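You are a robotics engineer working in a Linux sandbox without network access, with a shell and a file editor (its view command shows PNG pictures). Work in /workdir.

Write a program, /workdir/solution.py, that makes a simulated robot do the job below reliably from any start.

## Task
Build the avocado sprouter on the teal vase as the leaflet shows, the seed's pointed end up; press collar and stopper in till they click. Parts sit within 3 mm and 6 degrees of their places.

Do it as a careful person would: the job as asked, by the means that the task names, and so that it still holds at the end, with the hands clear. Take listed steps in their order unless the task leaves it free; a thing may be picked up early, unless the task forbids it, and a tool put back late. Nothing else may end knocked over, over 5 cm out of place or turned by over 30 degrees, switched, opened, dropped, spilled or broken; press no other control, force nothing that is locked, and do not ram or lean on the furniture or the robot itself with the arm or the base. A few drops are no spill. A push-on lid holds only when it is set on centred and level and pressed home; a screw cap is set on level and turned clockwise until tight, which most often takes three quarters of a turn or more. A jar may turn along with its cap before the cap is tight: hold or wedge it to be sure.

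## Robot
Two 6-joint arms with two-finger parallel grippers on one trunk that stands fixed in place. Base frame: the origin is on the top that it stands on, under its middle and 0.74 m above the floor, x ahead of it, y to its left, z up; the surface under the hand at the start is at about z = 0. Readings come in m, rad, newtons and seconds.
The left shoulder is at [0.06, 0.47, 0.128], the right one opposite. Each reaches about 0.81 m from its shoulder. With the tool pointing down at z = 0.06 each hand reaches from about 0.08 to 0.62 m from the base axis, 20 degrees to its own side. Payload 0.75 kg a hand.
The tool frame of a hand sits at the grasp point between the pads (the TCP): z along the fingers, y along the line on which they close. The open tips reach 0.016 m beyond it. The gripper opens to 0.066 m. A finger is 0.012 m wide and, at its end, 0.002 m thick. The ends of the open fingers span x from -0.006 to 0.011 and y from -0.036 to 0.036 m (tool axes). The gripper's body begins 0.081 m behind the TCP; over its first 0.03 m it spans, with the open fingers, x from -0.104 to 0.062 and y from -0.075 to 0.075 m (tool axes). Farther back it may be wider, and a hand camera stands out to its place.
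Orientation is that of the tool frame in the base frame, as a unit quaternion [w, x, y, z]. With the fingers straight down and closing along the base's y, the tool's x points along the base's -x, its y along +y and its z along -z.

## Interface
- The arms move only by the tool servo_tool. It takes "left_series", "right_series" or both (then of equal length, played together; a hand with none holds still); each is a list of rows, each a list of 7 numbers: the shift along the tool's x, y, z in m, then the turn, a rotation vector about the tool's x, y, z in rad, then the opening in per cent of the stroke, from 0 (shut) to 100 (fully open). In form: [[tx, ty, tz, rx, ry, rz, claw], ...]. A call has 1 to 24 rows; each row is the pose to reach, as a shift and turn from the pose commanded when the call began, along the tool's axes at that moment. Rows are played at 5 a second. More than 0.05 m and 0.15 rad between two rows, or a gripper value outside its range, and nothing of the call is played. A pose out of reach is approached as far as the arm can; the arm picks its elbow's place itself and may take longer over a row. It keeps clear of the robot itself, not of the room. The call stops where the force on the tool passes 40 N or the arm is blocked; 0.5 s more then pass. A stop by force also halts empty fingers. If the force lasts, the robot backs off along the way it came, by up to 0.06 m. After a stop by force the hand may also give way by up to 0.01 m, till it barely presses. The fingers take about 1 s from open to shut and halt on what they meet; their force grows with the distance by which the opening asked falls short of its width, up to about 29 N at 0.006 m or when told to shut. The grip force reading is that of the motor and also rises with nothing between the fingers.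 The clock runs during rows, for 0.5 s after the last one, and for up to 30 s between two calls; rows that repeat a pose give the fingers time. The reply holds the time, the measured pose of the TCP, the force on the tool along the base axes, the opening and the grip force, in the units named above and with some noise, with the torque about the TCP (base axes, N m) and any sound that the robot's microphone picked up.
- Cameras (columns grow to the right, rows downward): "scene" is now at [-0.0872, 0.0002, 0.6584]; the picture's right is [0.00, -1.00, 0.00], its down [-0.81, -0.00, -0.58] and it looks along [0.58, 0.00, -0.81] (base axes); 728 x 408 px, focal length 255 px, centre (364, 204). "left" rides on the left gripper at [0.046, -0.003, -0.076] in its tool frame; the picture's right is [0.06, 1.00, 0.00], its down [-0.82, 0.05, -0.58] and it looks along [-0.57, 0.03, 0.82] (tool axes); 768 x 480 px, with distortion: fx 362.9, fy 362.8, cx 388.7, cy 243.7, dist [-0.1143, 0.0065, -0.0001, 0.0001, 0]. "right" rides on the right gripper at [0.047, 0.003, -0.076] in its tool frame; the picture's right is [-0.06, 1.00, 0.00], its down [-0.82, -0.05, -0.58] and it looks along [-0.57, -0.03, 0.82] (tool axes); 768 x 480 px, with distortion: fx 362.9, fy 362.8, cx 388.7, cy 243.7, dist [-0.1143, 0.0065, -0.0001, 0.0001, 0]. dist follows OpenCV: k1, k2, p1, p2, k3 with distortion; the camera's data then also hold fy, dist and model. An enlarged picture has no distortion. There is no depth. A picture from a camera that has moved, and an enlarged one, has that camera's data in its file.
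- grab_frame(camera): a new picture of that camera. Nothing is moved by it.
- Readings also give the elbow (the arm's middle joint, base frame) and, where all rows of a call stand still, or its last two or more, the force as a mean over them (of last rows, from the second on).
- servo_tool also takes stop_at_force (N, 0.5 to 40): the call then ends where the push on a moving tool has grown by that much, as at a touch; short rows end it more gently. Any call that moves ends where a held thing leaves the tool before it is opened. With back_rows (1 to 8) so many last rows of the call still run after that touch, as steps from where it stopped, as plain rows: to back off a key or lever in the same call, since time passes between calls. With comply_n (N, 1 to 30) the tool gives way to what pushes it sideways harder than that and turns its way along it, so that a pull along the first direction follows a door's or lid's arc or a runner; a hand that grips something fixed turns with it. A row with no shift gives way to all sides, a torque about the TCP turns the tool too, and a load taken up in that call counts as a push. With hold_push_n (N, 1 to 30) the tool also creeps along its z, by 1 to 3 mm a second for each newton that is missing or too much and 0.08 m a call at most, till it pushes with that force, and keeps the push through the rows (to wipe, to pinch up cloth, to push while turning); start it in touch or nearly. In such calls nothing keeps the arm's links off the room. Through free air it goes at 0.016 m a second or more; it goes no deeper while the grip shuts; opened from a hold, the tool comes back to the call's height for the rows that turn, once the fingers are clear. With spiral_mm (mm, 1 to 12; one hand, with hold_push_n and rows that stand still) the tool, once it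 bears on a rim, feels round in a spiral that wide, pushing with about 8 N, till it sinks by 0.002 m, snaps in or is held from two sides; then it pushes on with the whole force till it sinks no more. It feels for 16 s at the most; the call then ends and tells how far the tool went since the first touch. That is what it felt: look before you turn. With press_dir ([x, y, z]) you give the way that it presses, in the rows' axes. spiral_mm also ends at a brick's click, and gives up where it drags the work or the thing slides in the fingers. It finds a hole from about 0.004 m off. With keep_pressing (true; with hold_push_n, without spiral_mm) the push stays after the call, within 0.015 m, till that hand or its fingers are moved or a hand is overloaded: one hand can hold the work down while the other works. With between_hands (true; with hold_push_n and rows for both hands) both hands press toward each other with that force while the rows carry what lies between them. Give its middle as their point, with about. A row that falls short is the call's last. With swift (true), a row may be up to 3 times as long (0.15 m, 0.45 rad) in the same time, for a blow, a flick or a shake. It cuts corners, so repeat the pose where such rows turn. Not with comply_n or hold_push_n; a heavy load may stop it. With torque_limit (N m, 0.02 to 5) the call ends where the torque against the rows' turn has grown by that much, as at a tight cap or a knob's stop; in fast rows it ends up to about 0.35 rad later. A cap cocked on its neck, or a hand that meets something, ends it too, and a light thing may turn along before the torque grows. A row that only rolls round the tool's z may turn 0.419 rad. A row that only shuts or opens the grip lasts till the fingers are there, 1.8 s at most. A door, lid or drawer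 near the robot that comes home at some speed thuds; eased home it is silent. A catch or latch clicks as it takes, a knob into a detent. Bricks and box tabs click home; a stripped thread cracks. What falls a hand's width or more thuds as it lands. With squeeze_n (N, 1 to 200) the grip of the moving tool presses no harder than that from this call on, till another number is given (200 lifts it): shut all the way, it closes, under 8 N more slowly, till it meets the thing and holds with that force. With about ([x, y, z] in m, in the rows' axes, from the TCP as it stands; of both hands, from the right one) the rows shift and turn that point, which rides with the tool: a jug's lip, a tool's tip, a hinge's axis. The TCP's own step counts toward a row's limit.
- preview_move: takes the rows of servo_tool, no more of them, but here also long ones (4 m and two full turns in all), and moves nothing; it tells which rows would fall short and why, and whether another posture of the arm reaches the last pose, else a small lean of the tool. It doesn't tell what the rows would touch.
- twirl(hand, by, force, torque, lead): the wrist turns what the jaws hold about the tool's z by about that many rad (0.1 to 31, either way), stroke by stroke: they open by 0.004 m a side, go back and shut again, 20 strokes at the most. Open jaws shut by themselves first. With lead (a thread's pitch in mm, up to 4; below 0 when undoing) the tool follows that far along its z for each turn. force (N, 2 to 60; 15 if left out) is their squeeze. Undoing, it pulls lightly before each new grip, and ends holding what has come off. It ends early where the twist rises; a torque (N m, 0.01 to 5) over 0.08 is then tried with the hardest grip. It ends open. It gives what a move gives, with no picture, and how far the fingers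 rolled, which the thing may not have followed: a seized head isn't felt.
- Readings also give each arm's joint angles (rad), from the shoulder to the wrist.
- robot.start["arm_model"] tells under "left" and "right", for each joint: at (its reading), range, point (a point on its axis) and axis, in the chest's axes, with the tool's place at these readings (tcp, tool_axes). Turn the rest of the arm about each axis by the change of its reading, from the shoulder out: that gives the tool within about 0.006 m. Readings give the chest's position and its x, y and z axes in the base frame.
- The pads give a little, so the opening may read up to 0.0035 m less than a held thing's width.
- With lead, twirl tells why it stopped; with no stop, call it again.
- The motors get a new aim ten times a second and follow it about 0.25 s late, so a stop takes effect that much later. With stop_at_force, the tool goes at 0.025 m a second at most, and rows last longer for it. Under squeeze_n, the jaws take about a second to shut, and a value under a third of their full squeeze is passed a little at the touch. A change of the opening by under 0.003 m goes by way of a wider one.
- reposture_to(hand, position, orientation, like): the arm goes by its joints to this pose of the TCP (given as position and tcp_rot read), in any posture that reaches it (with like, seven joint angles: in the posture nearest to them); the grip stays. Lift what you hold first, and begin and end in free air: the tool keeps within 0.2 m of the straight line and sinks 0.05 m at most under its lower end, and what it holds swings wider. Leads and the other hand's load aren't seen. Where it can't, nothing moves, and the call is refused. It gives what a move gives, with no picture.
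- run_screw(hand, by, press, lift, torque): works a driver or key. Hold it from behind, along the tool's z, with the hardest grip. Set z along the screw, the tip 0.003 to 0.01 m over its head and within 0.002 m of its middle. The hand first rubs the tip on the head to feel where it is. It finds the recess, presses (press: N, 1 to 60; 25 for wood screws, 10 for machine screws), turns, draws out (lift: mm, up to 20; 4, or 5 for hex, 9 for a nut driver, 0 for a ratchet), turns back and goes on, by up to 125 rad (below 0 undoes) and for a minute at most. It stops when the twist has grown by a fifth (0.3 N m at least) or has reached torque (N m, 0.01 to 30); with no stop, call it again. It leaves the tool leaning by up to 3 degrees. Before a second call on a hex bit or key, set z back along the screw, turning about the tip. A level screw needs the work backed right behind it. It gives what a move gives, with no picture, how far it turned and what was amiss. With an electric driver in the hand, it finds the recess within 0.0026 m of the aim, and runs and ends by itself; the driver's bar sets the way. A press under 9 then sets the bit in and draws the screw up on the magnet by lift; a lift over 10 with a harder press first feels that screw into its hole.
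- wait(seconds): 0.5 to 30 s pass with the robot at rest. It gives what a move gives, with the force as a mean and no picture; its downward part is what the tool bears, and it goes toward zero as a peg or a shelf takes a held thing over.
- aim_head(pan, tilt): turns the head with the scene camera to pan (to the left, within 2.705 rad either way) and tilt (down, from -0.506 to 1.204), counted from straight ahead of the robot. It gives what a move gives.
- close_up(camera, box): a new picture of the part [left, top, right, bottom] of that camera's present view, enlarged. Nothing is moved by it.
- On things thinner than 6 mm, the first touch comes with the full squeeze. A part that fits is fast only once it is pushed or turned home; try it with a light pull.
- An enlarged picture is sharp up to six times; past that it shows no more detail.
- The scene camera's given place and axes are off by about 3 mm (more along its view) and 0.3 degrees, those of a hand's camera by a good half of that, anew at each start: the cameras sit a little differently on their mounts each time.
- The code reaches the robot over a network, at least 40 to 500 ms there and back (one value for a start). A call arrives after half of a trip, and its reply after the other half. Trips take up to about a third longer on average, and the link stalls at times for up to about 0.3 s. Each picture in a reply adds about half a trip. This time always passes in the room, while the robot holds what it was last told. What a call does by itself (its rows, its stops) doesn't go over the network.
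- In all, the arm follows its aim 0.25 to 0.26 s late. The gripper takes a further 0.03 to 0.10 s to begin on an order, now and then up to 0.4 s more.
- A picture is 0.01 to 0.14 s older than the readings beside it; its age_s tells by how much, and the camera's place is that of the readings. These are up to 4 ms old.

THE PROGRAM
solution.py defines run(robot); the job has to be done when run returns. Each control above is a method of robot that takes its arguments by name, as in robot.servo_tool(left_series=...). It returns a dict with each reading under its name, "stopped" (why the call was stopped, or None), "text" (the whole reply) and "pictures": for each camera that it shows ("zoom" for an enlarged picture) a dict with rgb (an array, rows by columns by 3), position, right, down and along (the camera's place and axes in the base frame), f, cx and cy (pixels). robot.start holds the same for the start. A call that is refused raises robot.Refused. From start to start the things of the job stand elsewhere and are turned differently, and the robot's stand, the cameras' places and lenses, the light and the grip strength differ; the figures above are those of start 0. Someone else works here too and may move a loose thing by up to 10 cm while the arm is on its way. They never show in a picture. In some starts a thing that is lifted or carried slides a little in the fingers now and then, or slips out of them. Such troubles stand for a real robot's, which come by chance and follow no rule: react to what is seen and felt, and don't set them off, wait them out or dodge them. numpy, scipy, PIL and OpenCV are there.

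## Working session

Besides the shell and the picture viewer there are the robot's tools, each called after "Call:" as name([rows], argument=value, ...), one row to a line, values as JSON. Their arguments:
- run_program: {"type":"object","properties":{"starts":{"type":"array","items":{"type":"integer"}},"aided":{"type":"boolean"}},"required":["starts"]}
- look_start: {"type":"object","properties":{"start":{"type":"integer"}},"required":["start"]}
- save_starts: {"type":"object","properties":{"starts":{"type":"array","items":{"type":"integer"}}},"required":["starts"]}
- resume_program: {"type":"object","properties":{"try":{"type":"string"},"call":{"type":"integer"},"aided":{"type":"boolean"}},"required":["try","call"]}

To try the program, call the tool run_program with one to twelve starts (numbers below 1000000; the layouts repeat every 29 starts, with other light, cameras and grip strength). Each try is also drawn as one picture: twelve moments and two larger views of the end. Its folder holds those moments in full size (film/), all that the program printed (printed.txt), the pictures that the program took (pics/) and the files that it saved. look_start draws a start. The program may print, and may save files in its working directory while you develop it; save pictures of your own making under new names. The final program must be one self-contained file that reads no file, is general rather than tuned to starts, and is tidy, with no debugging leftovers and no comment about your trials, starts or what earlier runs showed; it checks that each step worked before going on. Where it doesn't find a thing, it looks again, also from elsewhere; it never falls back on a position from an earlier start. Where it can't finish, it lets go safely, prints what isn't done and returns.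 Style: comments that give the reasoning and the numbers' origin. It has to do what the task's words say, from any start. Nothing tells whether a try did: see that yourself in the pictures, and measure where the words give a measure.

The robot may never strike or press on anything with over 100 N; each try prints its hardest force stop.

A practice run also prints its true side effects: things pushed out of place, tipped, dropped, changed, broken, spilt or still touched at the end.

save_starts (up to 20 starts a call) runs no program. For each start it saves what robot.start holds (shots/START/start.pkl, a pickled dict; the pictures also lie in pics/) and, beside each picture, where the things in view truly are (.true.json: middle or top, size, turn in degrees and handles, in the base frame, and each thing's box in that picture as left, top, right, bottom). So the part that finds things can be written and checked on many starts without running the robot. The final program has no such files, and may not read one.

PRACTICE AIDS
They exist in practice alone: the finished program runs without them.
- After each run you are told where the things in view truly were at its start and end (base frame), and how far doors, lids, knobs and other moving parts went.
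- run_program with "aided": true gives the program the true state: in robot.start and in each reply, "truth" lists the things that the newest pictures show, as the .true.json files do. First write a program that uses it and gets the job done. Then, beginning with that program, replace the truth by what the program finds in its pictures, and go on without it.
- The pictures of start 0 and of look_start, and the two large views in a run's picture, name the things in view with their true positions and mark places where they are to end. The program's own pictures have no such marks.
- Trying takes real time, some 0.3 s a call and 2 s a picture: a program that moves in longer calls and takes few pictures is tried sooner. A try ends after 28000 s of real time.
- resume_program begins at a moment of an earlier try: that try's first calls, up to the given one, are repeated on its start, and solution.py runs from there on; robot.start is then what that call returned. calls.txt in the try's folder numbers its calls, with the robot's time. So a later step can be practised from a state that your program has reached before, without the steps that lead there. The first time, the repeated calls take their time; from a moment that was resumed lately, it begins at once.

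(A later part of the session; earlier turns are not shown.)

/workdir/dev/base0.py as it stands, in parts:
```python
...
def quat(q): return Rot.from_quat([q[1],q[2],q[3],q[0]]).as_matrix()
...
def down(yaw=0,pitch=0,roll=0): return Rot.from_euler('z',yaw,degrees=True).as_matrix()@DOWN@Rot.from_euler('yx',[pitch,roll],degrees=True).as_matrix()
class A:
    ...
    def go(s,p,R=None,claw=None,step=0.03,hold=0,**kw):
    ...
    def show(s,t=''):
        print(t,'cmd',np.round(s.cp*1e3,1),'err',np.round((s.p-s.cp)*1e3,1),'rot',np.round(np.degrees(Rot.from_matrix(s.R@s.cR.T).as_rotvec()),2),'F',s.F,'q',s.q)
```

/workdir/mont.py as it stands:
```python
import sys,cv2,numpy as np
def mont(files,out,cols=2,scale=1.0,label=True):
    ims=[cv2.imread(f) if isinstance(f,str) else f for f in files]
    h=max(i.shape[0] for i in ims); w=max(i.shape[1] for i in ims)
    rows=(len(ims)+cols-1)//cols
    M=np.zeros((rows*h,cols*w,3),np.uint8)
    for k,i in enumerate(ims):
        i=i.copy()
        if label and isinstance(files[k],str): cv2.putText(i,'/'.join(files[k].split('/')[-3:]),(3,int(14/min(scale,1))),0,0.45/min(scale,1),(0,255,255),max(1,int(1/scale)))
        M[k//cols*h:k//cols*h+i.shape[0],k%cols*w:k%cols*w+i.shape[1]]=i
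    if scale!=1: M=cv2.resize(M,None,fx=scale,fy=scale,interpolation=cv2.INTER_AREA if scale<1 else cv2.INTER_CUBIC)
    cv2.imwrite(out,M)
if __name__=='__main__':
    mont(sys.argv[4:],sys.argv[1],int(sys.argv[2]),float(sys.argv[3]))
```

```bash
cd /workdir; rm runs/005_start0/pics/*; cat > dev/kin0.py <<'E'
def rv(w): return Rot.from_rotvec(w).as_matrix()
def Rz(a): return rv([0,0,a])
def Ry(a): return rv([0,a,0])
class Kin:
    def __init__(s,m):
        P=np.array(m['point'])+[0,0,.128]; s.sh=P[1]; s.sg=np.sign(m['axis'][0][2])
        s.l1=np.linalg.norm(P[3]-P[1]); s.l2=np.linalg.norm(P[5]-P[3]); s.l3=np.linalg.norm(np.array(m['tcp'])+[0,0,.128]-P[5])
        u=Rz(s.sg*m['at'][0]).T@(P[3]-P[1]); s.o=np.arctan2(u[0],u[2])-m['at'][1]
    def fk(s,q):
        A=Rz(q[0]); e=s.sh+A@Ry(q[1]+s.o)[:,2]*s.l1; B=A@Ry(q[1]+q[2]); w=e+B[:,2]*s.l2; C=B@Rz(q[3]); R=C@Ry(q[4])@Rz(q[5]); p=w+R[:,2]*s.l3
        ax=np.array([[0,0,1],A[:,1],A[:,1],B[:,2],C[:,1],R[:,2]]); pt=np.array([s.sh,s.sh,e,w,w,w])
        return p,R,np.r_[np.cross(ax,p-pt).T,ax.T]
    def ik(s,p,R):
        w=p-R[:,2]*s.l3-s.sh; q0=np.arctan2(w[1],w[0]); d=np.linalg.norm(w); c=(d*d-s.l1**2-s.l2**2)/(2*s.l1*s.l2)
        b=np.arccos(c); a=np.arctan2(np.hypot(*w[:2]),w[2])-np.arctan2(s.l2*np.sin(b),s.l1+s.l2*c)
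        M=(Rz(q0)@Ry(a+b)).T@R
        return np.array([q0,a-s.o,b+s.o,np.arctan2(M[1,2],M[0,2]),np.arccos(M[2,2]),np.arctan2(M[2,1],-M[2,0])])
E
cat > dev/e2.py <<'E'
def run(robot):
    L=A(robot,'left'); Rr=A(robot,'right'); log=[]; dyn=[]
    def pic(cam,box=None,arm=None):
        r=robot.close_up(camera=cam,box=box) if box else robot.grab_frame(camera=cam)
        log.append(dict(cam=cam,pic=list(r['pictures'].values())[0],truth=r.get('truth'),read={k:v for k,v in (arm or Rr).last.items() if k not in('pictures','truth')},cp=(arm or Rr).cp,cR=(arm or Rr).cR))
        return log[-1]['pic']
    L.go([0.3,0.45,0.3],down()); Rr.go([0.33,-0.47,0.3],down())
    full=abs(robot.start['left_position'][0]-0.2696)<1e-4
    if full:
        r=robot.aim_head(pan=0,tilt=1.1)
        sc=pic('scene')
        def zoom(X,w=60):
            d=np.array(X)-sc['position']; u=sc['cx']+sc['f']*(d@sc['right'])/(d@sc['along']); v=sc['cy']+sc['f']*(d@sc['down'])/(d@sc['along'])
            return pic('scene',[int(u-w),int(v-w*.56),int(u+w),int(v+w*.56)])
        for cx in (290,460):
            for cy in (165,285):
                pic('scene',[cx-115,cy-65,cx+115,cy+65])
        # gripper seen by the scene camera
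        for R in (down(90,0,0),down(90,0,-45),down(90,0,45),down(0,-35,0)):
            P=np.array([.2,-.17,.2]); Rr.go(P,R,hold=3); Rr.show(); pic('right'); zoom(P-R[:,2]*.09,125); zoom(P-R[:,2]*.03,60)
        Rr.go([.2,-.17,.2],down(45))
        for X,y in (([.438,-.219,.01],35),([.215,.005,.011],110),([.2,-.082,.013],90),([.149,-.231,.022],130),([.244,-.322,.06],-40),([.332,.074,.1],60)):
            R=down(y,42); P=np.array(X)-R[:,2]*(.03 if X[2]<.05 else .06)
            Rr.go([*P[:2],.19],R); Rr.go(P,R,hold=3); Rr.show(); pic('right'); pic('right',[200,0,580,260]); Rr.go([*P[:2],.19],R)
        Rr.go([0.33,-0.47,0.3],down())
    rng=np.random.default_rng(0)
    for a,P,R in ((Rr,[.27,0,.22],down(65,30)),(L,[.27,.12,.22],down(-55,20))):
        K=Kin(robot.start['arm_model'][a.side]); a.go(P,R,hold=2); q0=K.ik(a.cp,a.cR); q=q0.copy()
        for i in range(50):
            if i%5==0: d=rng.choice([-1,1],6); d=np.where(abs(q-q0)>0.04,-np.sign(q-q0),d); q=q+d*0.03
            else: q=q+d*rng.uniform(0,0.006,6)
            a.go(*K.fk(q)[:2],hold=2*(i%2)); dyn.append((a.side,q.copy(),{k:v for k,v in a.last.items() if k not in('pictures','truth')}))
        a.go([.33,np.sign(P[1]-.01)*.45,.3],down())
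    pickle.dump((robot.start,log),open('log.pkl','wb')); pickle.dump((robot.start['arm_model'],dyn),open('dyn.pkl','wb'))
E
cat dev/base0.py dev/kin0.py dev/e2.py > solution.py; python3 - <<'E'
import pickle
exec(open('solution.py').read())
st=pickle.load(open('shots/0/start.pkl','rb'))
K=Kin(st['arm_model']['right']); print(K.__dict__, K.ik(np.array(st['right_position']),quat(st['right_tcp_rot'])))
print(down(0,30)[:,2])
for R in (down(90,0,0),down(90,0,-45),down(90,0,45),down(0,-35,0)): print(K.ik(np.array([.2,-.17,.2]),R).round(2), (np.array([.2,-.17,.2])-R[:,2]*.2).round(2))
for X,y in (([.438,-.219,.01],35),([.215,.005,.011],110),([.2,-.082,.013],90),([.149,-.231,.022],130),([.244,-.322,.06],-40),([.332,.074,.1],60)):
    R=down(y,42); P=np.array(X)-R[:,2]*.03; print(K.ik(P,R).round(2),K.ik(np.r_[P[:2],.19],R).round(2))
E
```

```text
{'sh': array([ 0.06 , -0.47 ,  0.128]), 'sg': np.float64(1.0), 'l1': np.float64(0.3059281288145959), 'l2': np.float64(0.29999481662188765), 'l3': np.float64(0.19982442293173278), 'o': np.float64(0.19589971239286003)} [0.8868936  0.17512913 1.30758898 0.0029527  1.67421564 0.88117591]
[-0.5        0.        -0.8660254]
[ 1.13 -0.09  1.77  0.    1.46 -0.44] [ 0.2  -0.17  0.4 ]
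[ 0.82  0.2   1.6   0.57  1.89 -0.73] [ 0.34 -0.17  0.34]
[ 1.58 -0.15  2.03 -0.81  1.35  0.23] [ 0.06 -0.17  0.34]
[ 1.49 -0.17  1.97 -0.63  1.33  1.64] [ 0.09 -0.17  0.36]
[0.59  nan  nan  nan  nan  nan] [0.59  nan  nan  nan  nan  nan]
[1.41  nan  nan  nan  nan  nan] [1.41  nan  nan  nan  nan  nan]
[ 1.32  0.9   0.96 -0.18  2.   -0.27] [ 1.32  0.85  0.52 -0.27  2.46 -0.4 ]
[ 1.6   0.28  2.05 -0.43  1.44 -0.47] [ 1.6   0.03  1.83 -0.45  1.86 -0.67]
[0.16 0.06 2.21 0.54 1.43 0.63] [ 0.16 -0.13  2.02  0.54  1.75  0.82]
[1.1 nan nan nan nan nan] [1.1 nan nan nan nan nan]<string>:42: RuntimeWarning: invalid value encountered in arccos
```

```bash
cd /workdir; sed -i 's/down(y,42)/down(y,-42)/; s/\.022\],130)/.022],60)/; s/down(65,30)/down(65,-30)/; s/down(-55,20)/down(-55,-20)/; s/\.06\],-40)/.06],-10)/' dev/e2.py; cat dev/base0.py dev/kin0.py dev/e2.py > solution.py; python3 - <<'E'
import pickle
exec(open('solution.py').read())
st=pickle.load(open('shots/0/start.pkl','rb'))
K=Kin(st['arm_model']['right'])
for X,y in (([.438,-.219,.01],35),([.215,.005,.011],110),([.2,-.082,.013],90),([.149,-.231,.022],60),([.149,-.231,.022],20),([.244,-.322,.06],-10),([.244,-.322,.06],-40),([.332,.074,.1],60)):
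    R=down(y,-42); P=np.array(X)-R[:,2]*.03; print(K.ik(P,R).round(2),K.ik(np.r_[P[:2],.19],R).round(2))
E
sed -i 's/\.022\],60)/.022],20)/; s/\.06\],-10)/.06],-40)/' dev/e2.py; cat dev/base0.py dev/kin0.py dev/e2.py > solution.py
```

```text
[ 0.57  0.17  2.28  2.67  0.05 -2.7 ] [ 0.57 -0.15  2.04  0.05  0.52 -0.07]
[ 1.01  0.39  1.92  1.09  0.64 -1.76] [ 1.01  0.14  1.7   0.71  0.94 -1.24]
[ 1.03  0.1   2.38  1.56  0.35 -1.98] [ 1.03 -0.23  2.13  0.58  0.68 -0.89]
[ 1.46 -0.49  2.92 -1.51  0.27  1.82] [ 1.46 -0.88  2.54 -0.37  0.82  0.57]
[ 1.86 -0.15  2.65 -1.02  0.9   2.28] [ 1.86 -0.51  2.35 -0.76  1.33  1.71]
[ 1.39 -0.35  2.65 -0.88  1.05  2.1 ] [ 1.39 -0.57  2.39 -0.75  1.38  1.73]
[ 1.31 -0.09  2.39 -0.69  1.28  2.36] [ 1.31 -0.29  2.18 -0.65  1.61  2.1 ]
[ 1.13  0.41  1.53 -0.12  0.47  0.16] [ 1.13  0.35  1.39 -0.09  0.67  0.13]
```

Call:
run_program(starts=[0,1,2], aided=true)

```text
start 0: the program ran to its end; ended at 176 s after 160 calls; force stops 0; side effects: none; picture: runs/006_start0/film.png
truly, at the start (base frame, m): sprouting vase middle [0.332, 0.074, 0.056], turned 119.0 degrees; seed cradle middle [0.438, -0.219, 0.01], turned 23.0 degrees; avocado seed middle [0.149, -0.231, 0.022], turned 28.0 degrees; glass dome middle [0.244, -0.322, 0.042], turned -26.0 degrees; cork collar middle [0.215, 0.005, 0.011], turned 158.0 degrees; vent stopper middle [0.2, -0.082, 0.013], turned -94.0 degrees; sprouter parts tray middle [0.322, -0.17, 0.007], turned -90.0 degrees; sprouter leaflet middle [0.592, -0.034, 0.133], turned -86.0 degrees
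truly, at the end (base frame, m): sprouting vase middle [0.332, 0.074, 0.056], turned 119.0 degrees; seed cradle middle [0.488, -0.291, 0.01], turned 23.0 degrees; avocado seed middle [0.149, -0.231, 0.022], turned 28.0 degrees; glass dome middle [0.244, -0.322, 0.042], turned -26.0 degrees; cork collar middle [0.215, 0.005, 0.011], turned 158.0 degrees; vent stopper middle [0.2, -0.082, 0.013], turned -94.0 degrees; sprouter leaflet middle [0.592, -0.034, 0.133], turned -86.0 degrees; sprouter parts tray middle [0.322, -0.17, 0.007], turned -90.0 degrees
 cmd [ 200. -170.  200.] err [-1.6 -1.9  1.2] rot [-0.41  0.08 -0.32] F [-1.  -4.5 -1.4] q [ 1.138 -0.093  0.     1.768 -0.003  1.473 -0.428]
 cmd [ 200. -170.  200.] err [-1.1 -1.5  1.1] rot [-0.14 -0.36 -0.12] F [-3.4 -4.3 -2.7] q [ 0.819  0.194  0.     1.604  0.569  1.881 -0.724]
 cmd [ 200. -170.  200.] err [-0.4  0.3  3.3] rot [ 0.62 -0.33 -0.01] F [0.6 0.2 1.3] q [ 1.58  -0.155  0.     2.03  -0.815  1.358  0.234]
 cmd [ 200. -170.  200.] err [-0.1  0.4 -3.4] rot [-0.83 -0.53 -0.02] F [-0.1  2.6 -0.8] q [ 1.492 -0.154  0.     1.974 -0.637  1.333  1.644]
 cmd [ 421.6 -230.5   32.3] err [ 1.1  3.6 22.6] rot [ 0.32 -0.28 -0.5 ] F [ 1.3 -0.2  2. ] q [ 0.585  0.117  0.     2.26   0.464  0.028 -0.476]
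 cmd [221.9 -13.9  33.3] err [ 2.7  3.8 21.4] rot [-0.   -0.61 -0.25] F [1.2 0.7 3.3] q [ 1.014  0.349  0.     1.892  1.009  0.658 -1.66 ]
 cmd [ 200.  -102.1   35.3] err [ 4.5  5.3 21.7] rot [ 0.28 -0.58 -0.31] F [ 0.4 -0.3  3.6] q [ 1.033  0.049  0.     2.346  1.347  0.351 -1.752]
STOP stopped in row 5 (right hand): the arm was blocked (upper arm on something outside); the commanded pose is now the measured one
 cmd [ 130.1 -237.9   44.3] err [ 51.9 103.6  17.4] rot [ 0.17  1.47 48.48] F [0.2 1.3 2.7] q [ 1.225 -0.12   0.     2.52  -0.234  0.026  0.269]
 cmd [ 213.2 -296.2  104.6] err [ 67.3 187.1  13.4] rot [ 0.42  1.13 47.98] F [0.4 1.5 1.3] q [ 1.311  0.119  0.     1.976 -0.85   0.929  1.658]
 cmd [311.9  39.2 144.6] err [-212.9  146.7    8.1] rot [-0.59  1.42 48.23] F [1.  5.1 2.3] q [ 1.415  0.702  0.     0.922  0.414  0.906 -0.62 ]

start 1: the program ran to its end; ended at 118 s after 106 calls; force stops 0; side effects: none; picture: runs/006_start1/film.png
truly, at the start (base frame, m): sprouting vase middle [0.326, 0.101, 0.056], turned -81.0 degrees; seed cradle middle [0.053, -0.306, 0.01], turned 24.0 degrees; avocado seed middle [0.348, -0.016, 0.022], turned -75.0 degrees; glass dome middle [0.242, -0.289, 0.047], turned 102.0 degrees; cork collar middle [0.239, -0.134, 0.016], turned 167.0 degrees; vent stopper middle [0.411, -0.236, 0.012], turned 45.0 degrees; sprouter parts tray middle [0.272, -0.22, 0.007], turned -90.0 degrees; sprouter leaflet middle [0.55, -0.024, 0.133], turned -89.0 degrees
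truly, at the end (base frame, m): sprouting vase middle [0.326, 0.101, 0.056], turned -81.0 degrees; seed cradle middle [0.053, -0.306, 0.01], turned 24.0 degrees; avocado seed middle [0.348, -0.016, 0.022], turned -75.0 degrees; glass dome middle [0.242, -0.289, 0.047], turned 102.0 degrees; cork collar middle [0.239, -0.134, 0.016], turned 167.0 degrees; vent stopper middle [0.411, -0.236, 0.012], turned 45.0 degrees; sprouter parts tray middle [0.272, -0.22, 0.007], turned -90.0 degrees

start 2: the program ran to its end; ended at 141 s after 106 calls; force stops 0; side effects: none; picture: runs/006_start2/film.png
truly, at the start (base frame, m): sprouting vase middle [0.204, 0.077, 0.056], turned 73.0 degrees; seed cradle middle [0.184, -0.033, 0.01], turned -63.0 degrees; avocado seed middle [0.417, -0.289, 0.022], turned 138.0 degrees; glass dome middle [0.246, -0.398, 0.042], turned 156.0 degrees; cork collar middle [0.257, -0.22, 0.016], turned 124.0 degrees; vent stopper middle [0.101, -0.18, 0.012], turned -116.0 degrees; sprouter parts tray middle [0.222, -0.22, 0.007], turned -90.0 degrees; sprouter leaflet middle [0.504, 0.031, 0.133], turned -93.0 degrees
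truly, at the end (base frame, m): sprouting vase middle [0.204, 0.077, 0.056], turned 73.0 degrees; seed cradle middle [0.184, -0.033, 0.01], turned -63.0 degrees; avocado seed middle [0.417, -0.289, 0.022], turned 138.0 degrees; glass dome middle [0.246, -0.398, 0.042], turned 156.0 degrees; cork collar middle [0.257, -0.22, 0.016], turned 124.0 degrees; vent stopper middle [0.101, -0.18, 0.012], turned -116.0 degrees; sprouter parts tray middle [0.222, -0.22, 0.007], turned -90.0 degrees
```

```bash
cd /workdir; python3 - <<'E'
import pickle,cv2
from mont import mont
st,log=pickle.load(open('runs/006_start0/log.pkl','rb'))
g=lambda im:(255*(im/255.)**0.6).astype('uint8')
mont([g(log[i]['pic']['rgb'][...,::-1]) for i in (6,9,12,13,15,16)],'/tmp/v/a.png',2,1)
mont([log[i]['pic']['rgb'][...,::-1] for i in (19,20,21,22)],'/tmp/v/b.png',2,.8)
E
```

```text
(no output)
```

View /tmp/v/a.png

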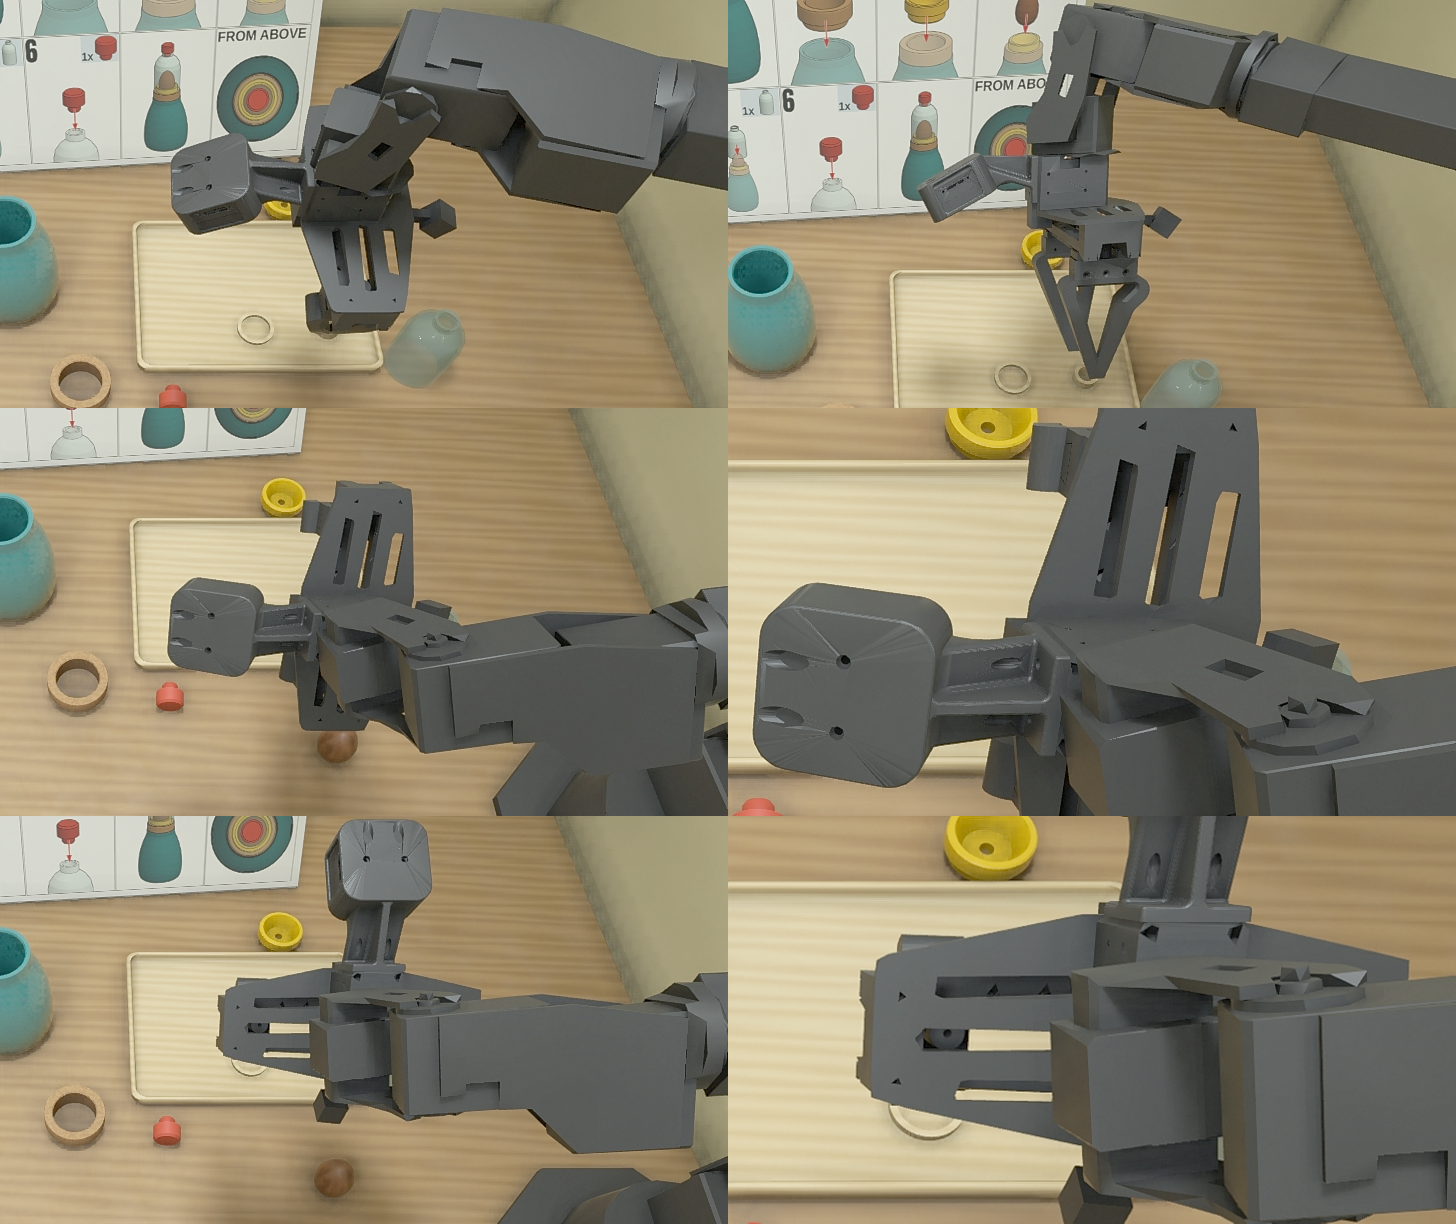

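View /tmp/v/b.png

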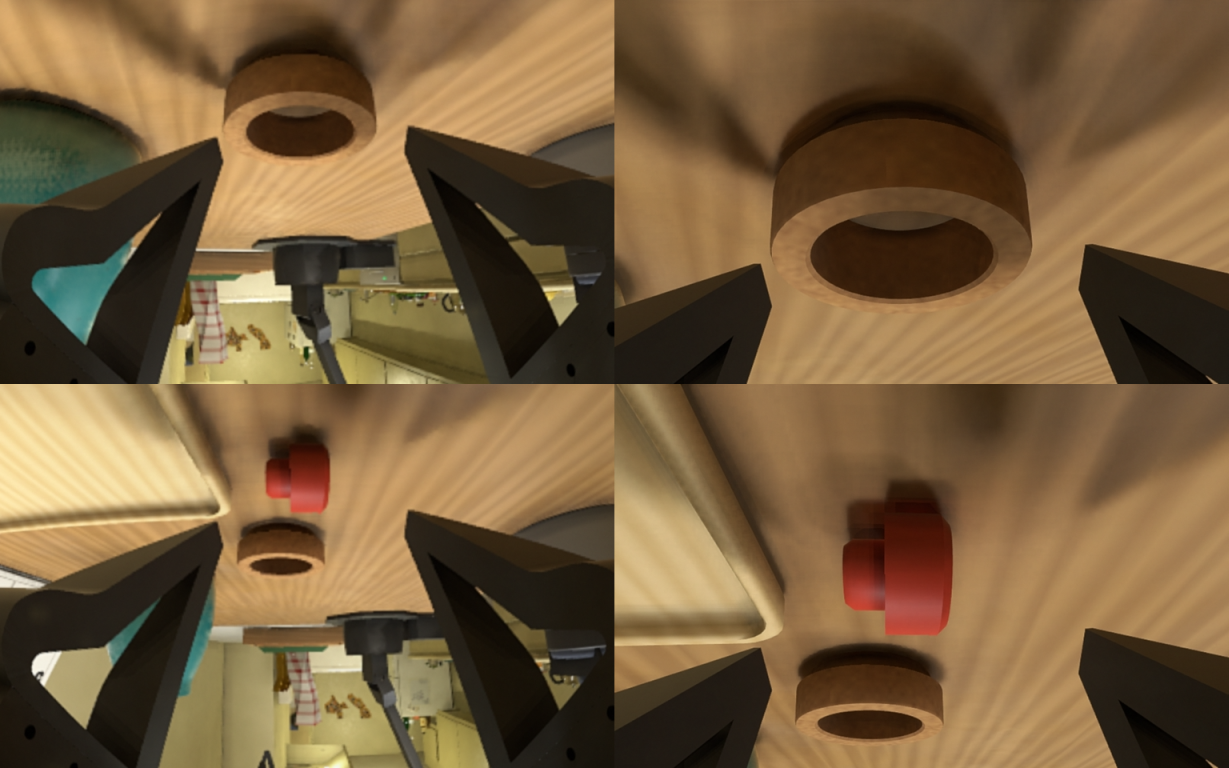

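```bash
cd /workdir; cat > dev/dyn0.py <<'E'
exec(open('dev/base0.py').read()); exec(open('dev/kin0.py').read())
np.set_printoptions(precision=1,suppress=True,linewidth=200)
import cv2
def qof(K,r,side):
    q=np.array(r[side+'_joint angles'])[[0,1,3,4,5,6]]*[K.sg,1,1,K.sg,1,K.sg]
    p,R,J=K.fk(q); e=np.r_[r[side+'_position']-p,Rot.from_matrix(quat(r[side+'_tcp_rot'])@R.T).as_rotvec()]
    w=1/np.r_[[1e-4]*3,[6e-4]*3]; A=np.r_[J*w[:,None],np.eye(6)/6e-4]
    return q+np.linalg.lstsq(A,np.r_[e*w,np.zeros(6)],rcond=None)[0],J
im=np.full((6*130,1500,3),255,np.uint8); col=0
for s in range(3):
    am,dyn=pickle.load(open(f'runs/006_start{s}/dyn.pkl','rb'))
    for side in('right','left'):
        if s==0 and side=='right': continue
        K=Kin(am[side]); E=[];T=[];D=[];pq=None
        for sd,qc,r in dyn:
            if sd!=side: continue
            q,J=qof(K,r,side); E.append(qc-q); T.append(-J.T@np.r_[r[side+'_wrist_force'],r[side+'_ft_torque']]); D.append(np.sign(qc-pq) if pq is not None else 0*qc); pq=qc
        E=np.array(E)*1e3;T=np.array(T);D=np.array(D)
        print(s,side)
        print('  lag+',np.array([E[D[:,j]>0,j].mean() for j in range(6)]),'sd',np.array([E[D[:,j]>0,j].std() for j in range(6)]),' lag-',np.array([E[D[:,j]<0,j].mean() for j in range(6)]),'sd',np.array([E[D[:,j]<0,j].std() for j in range(6)]))
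        F=[np.polyfit(E[:,j]/1e3,T[:,j],1) for j in range(6)]
        print('  K',np.array([f[0] for f in F]),'t0',np.array([f[1] for f in F]).round(2).tolist(),'res',np.array([np.std(T[:,j]-np.polyval(F[j],E[:,j]/1e3)) for j in range(6)]).round(2).tolist())
        for j in range(6):
            cv2.line(im,(0,j*130+65),(1500,j*130+65),(200,200,200))
            cv2.polylines(im,[np.int32(np.c_[col*300+np.arange(50)*5.8,j*130+65-E[:,j]*3])],False,(0,0,0))
        col+=1
cv2.imwrite('/tmp/v/a.png',im)
E
python3 dev/dyn0.py
```

```text
0 left
  lag+ [ 1.8  5.5 -3.3  2.7  8.8  5.1] sd [1.7 1.7 2.1 3.3 3.3 3. ]  lag- [ -2.1 -13.9 -18.5  -2.6   2.7   1.6] sd [1.5 1.3 2.5 2.6 2.8 2.1]
  K [ 18.7  40.6 142.    8.8  12.7   3.3] t0 [0.01, -0.1, 1.39, 0.01, -0.11, -0.01] res [0.19, 0.63, 0.77, 0.09, 0.84, 0.03]
1 right
  lag+ [-0.2  6.7  4.7  7.6 -0.3 -1.3] sd [1.6 2.1 3.5 3.7 3.8 3.9]  lag- [ -3.9 -19.5  -4.    5.2  -3.9  -6.3] sd [1.9 2.5 3.3 2.9 3.2 3. ]
  K [ 60.3  53.6 174.7   8.5  36.8   3. ] t0 [0.08, 0.07, -0.0, -0.06, 0.24, 0.01] res [0.29, 0.73, 1.13, 0.11, 0.91, 0.03]
1 left
  lag+ [3.  8.3 4.9 3.6 0.1 2.9] sd [2.1 2.3 2.7 3.1 3.1 3. ]  lag- [ -1.6 -12.   -9.9  -1.8  -4.9  -1.9] sd [2.3 2.1 3.  3.4 2.5 3.1]
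  K [ 37.5  41.7 151.3   9.4  43.4   0.6] t0 [-0.02, -0.16, 0.29, -0.0, 0.1, 0.0] res [0.23, 0.66, 0.83, 0.1, 0.89, 0.03]
2 right
  lag+ [-0.9  0.3  4.5 13.  -2.6 -2.1] sd [1.6 2.  3.7 2.9 3.3 2.3]  lag- [ -5.6 -23.5  -6.7   9.   -7.5  -4.5] sd [2.  2.6 3.5 2.8 4.1 2.9]
  K [  3.1  58.4 175.3   7.8 -76.4   4.6] t0 [-0.02, 0.37, 0.16, -0.09, -0.27, 0.01] res [0.22, 0.8, 1.01, 0.09, 0.85, 0.03]
2 left
  lag+ [  7.5  -0.    0.3 -13.1   1.7   8.3] sd [1.8 1.9 1.9 2.6 3.  2.4]  lag- [  3.8 -21.6 -11.2 -19.   -5.    6.1] sd [1.4 1.8 3.  2.9 4.4 2.5]
  K [ 34.6  43.1 247.1   6.4  26.5   2.6] t0 [-0.2, 0.15, 1.18, 0.11, 0.02, -0.02] res [0.21, 0.74, 0.69, 0.1, 0.97, 0.03]
```

View /tmp/v/a.png

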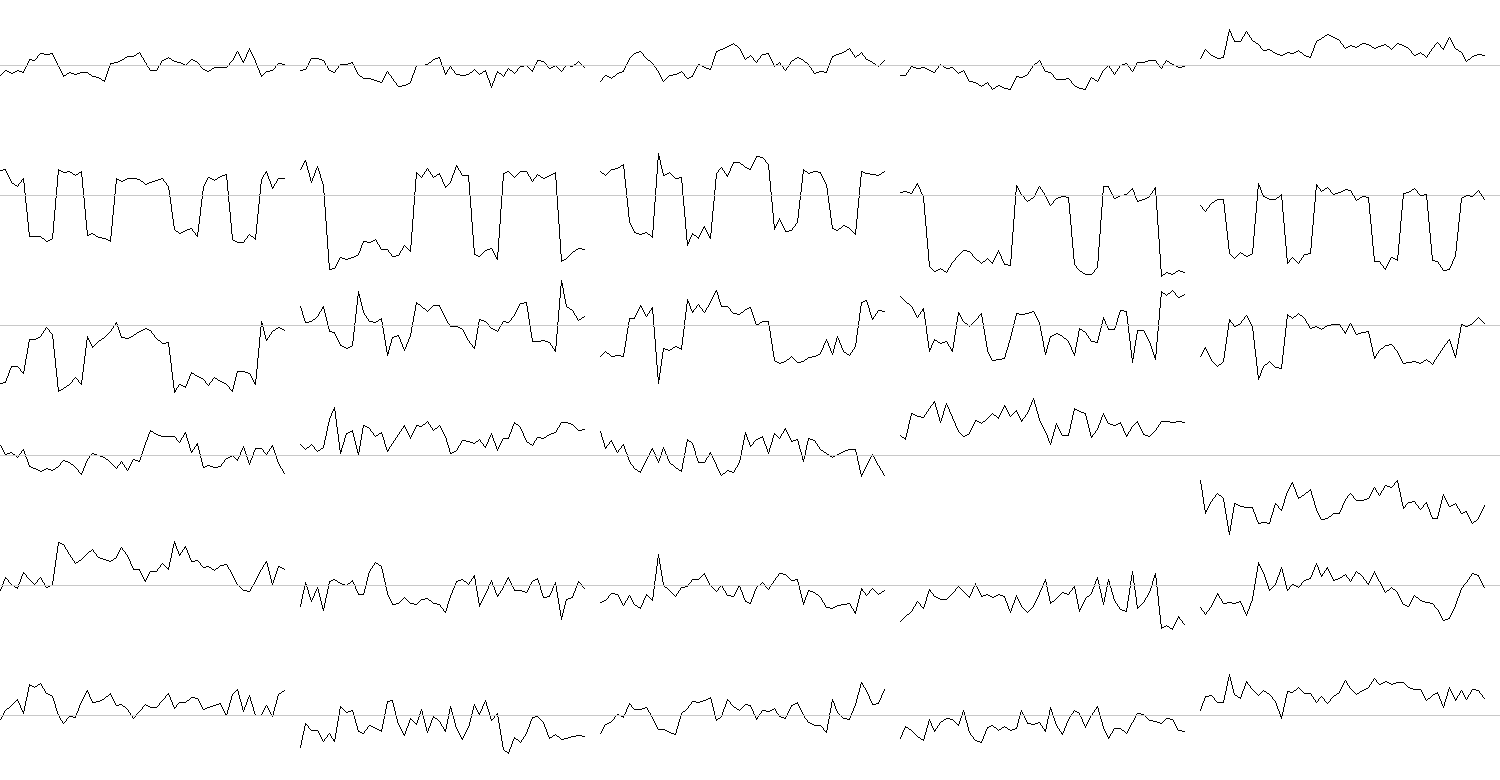

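```bash
cd /workdir; cat > dev/e3.py <<'E'
def run(robot):
    a=A(robot,'left'); Rr=A(robot,'right'); dyn=[]
    Rr.go([0.33,-0.42,0.28],down())
    K=Kin(robot.start['arm_model'][a.side]); a.go([.27,.12,.22],down(-55,-20),hold=2); q=K.ik(a.cp,a.cR)
    def rec(): dyn.append((a.side,K.ik(a.cp,a.cR),{k:v for k,v in a.last.items() if k not in('pictures','truth')}))
    for i in range(15): a.last=robot.wait(seconds=1); rec()
    for i in range(15): a.go(a.cp,a.cR); rec()
    for d in [1]*45+[-1]*60+[1]*30:
        q=q+d*0.001; a.go(*K.fk(q)[:2]); rec()
    for i in range(10): a.last=robot.wait(seconds=1); rec()
    for i in range(30):
        q=q+(-1)**i*0.04; a.go(*K.fk(q)[:2],step=0.01); rec()
    pickle.dump((robot.start['arm_model'],dyn),open('dyn.pkl','wb'))
E
cat dev/base0.py dev/kin0.py dev/e3.py > solution.py
cat > dev/dyn1.py <<'E'
import sys
exec(open('dev/dyn0.py').read().split('im=np.full')[0])
am,dyn=pickle.load(open(sys.argv[1]+'/dyn.pkl','rb')); side=dyn[0][0]; K=Kin(am[side])
Q=np.array([qof(K,r,side)[0] for _,_,r in dyn])*1e3; C=np.array([c for _,c,_ in dyn])*1e3; n=len(Q)
im=np.full((6*190,1400,3),255,np.uint8)
for j in range(6):
    m=C[:,j].mean()
    for Y,c in((Q,(0,0,255)),(C,(0,0,0))): cv2.polylines(im,[np.int32(np.c_[np.arange(n)*1400/n,j*190+95-(Y[:,j]-m)*2.6]*8)],False,c,1,cv2.LINE_AA,3)
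cv2.imwrite('/tmp/v/a.png',im)
print(np.array([r[side+'_position'] for _,_,r in dyn[:30]]).T*1e3)
E
```

```text
(no output)
```

Call:
run_program(starts=[1], aided=true)

```text
start 1: the program ran to its end; ended at 206 s after 207 calls; force stops 0; side effects: none; picture: runs/007_start1/film.png
truly, at the start (base frame, m): sprouting vase middle [0.326, 0.101, 0.056], turned -81.0 degrees; seed cradle middle [0.053, -0.306, 0.01], turned 24.0 degrees; avocado seed middle [0.348, -0.016, 0.022], turned -75.0 degrees; glass dome middle [0.242, -0.289, 0.047], turned 102.0 degrees; cork collar middle [0.239, -0.134, 0.016], turned 167.0 degrees; vent stopper middle [0.411, -0.236, 0.012], turned 45.0 degrees; sprouter parts tray middle [0.272, -0.22, 0.007], turned -90.0 degrees; sprouter leaflet middle [0.55, -0.024, 0.133], turned -89.0 degrees
truly, at the end (base frame, m): sprouting vase middle [0.326, 0.101, 0.056], turned -81.0 degrees; seed cradle middle [0.053, -0.306, 0.01], turned 24.0 degrees; avocado seed middle [0.348, -0.016, 0.022], turned -75.0 degrees; glass dome middle [0.242, -0.289, 0.047], turned 102.0 degrees; cork collar middle [0.239, -0.134, 0.016], turned 167.0 degrees; vent stopper middle [0.411, -0.236, 0.012], turned 45.0 degrees; sprouter leaflet middle [0.55, -0.024, 0.133], turned -89.0 degrees; sprouter parts tray middle [0.272, -0.22, 0.007], turned -90.0 degrees
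```

```bash
cd /workdir; python3 dev/dyn1.py runs/007_start1
```

```text
[[269.9 269.9 269.8 269.8 269.8 269.8 269.8 269.7 269.7 269.7 269.7 269.8 269.7 269.7 269.7 269.7 269.7 269.7 269.7 269.7 269.7 269.6 269.6 269.6 269.6 269.6 269.6 269.6 269.6 269.6]
 [118.6 118.7 118.8 118.9 119.3 119.4 119.5 119.5 119.6 119.7 119.7 119.7 119.7 119.8 119.8 119.8 119.8 119.8 119.9 119.9 119.9 120.  120.  120.  120.  120.  120.1 120.1 120.1 120.1]
 [215.8 215.8 215.8 215.9 215.8 215.9 216.  216.  216.1 216.2 216.3 216.4 216.5 216.6 216.7 216.7 216.7 216.8 216.8 216.9 216.9 217.2 217.2 217.2 217.3 217.3 217.4 217.4 217.4 217.5]]
```

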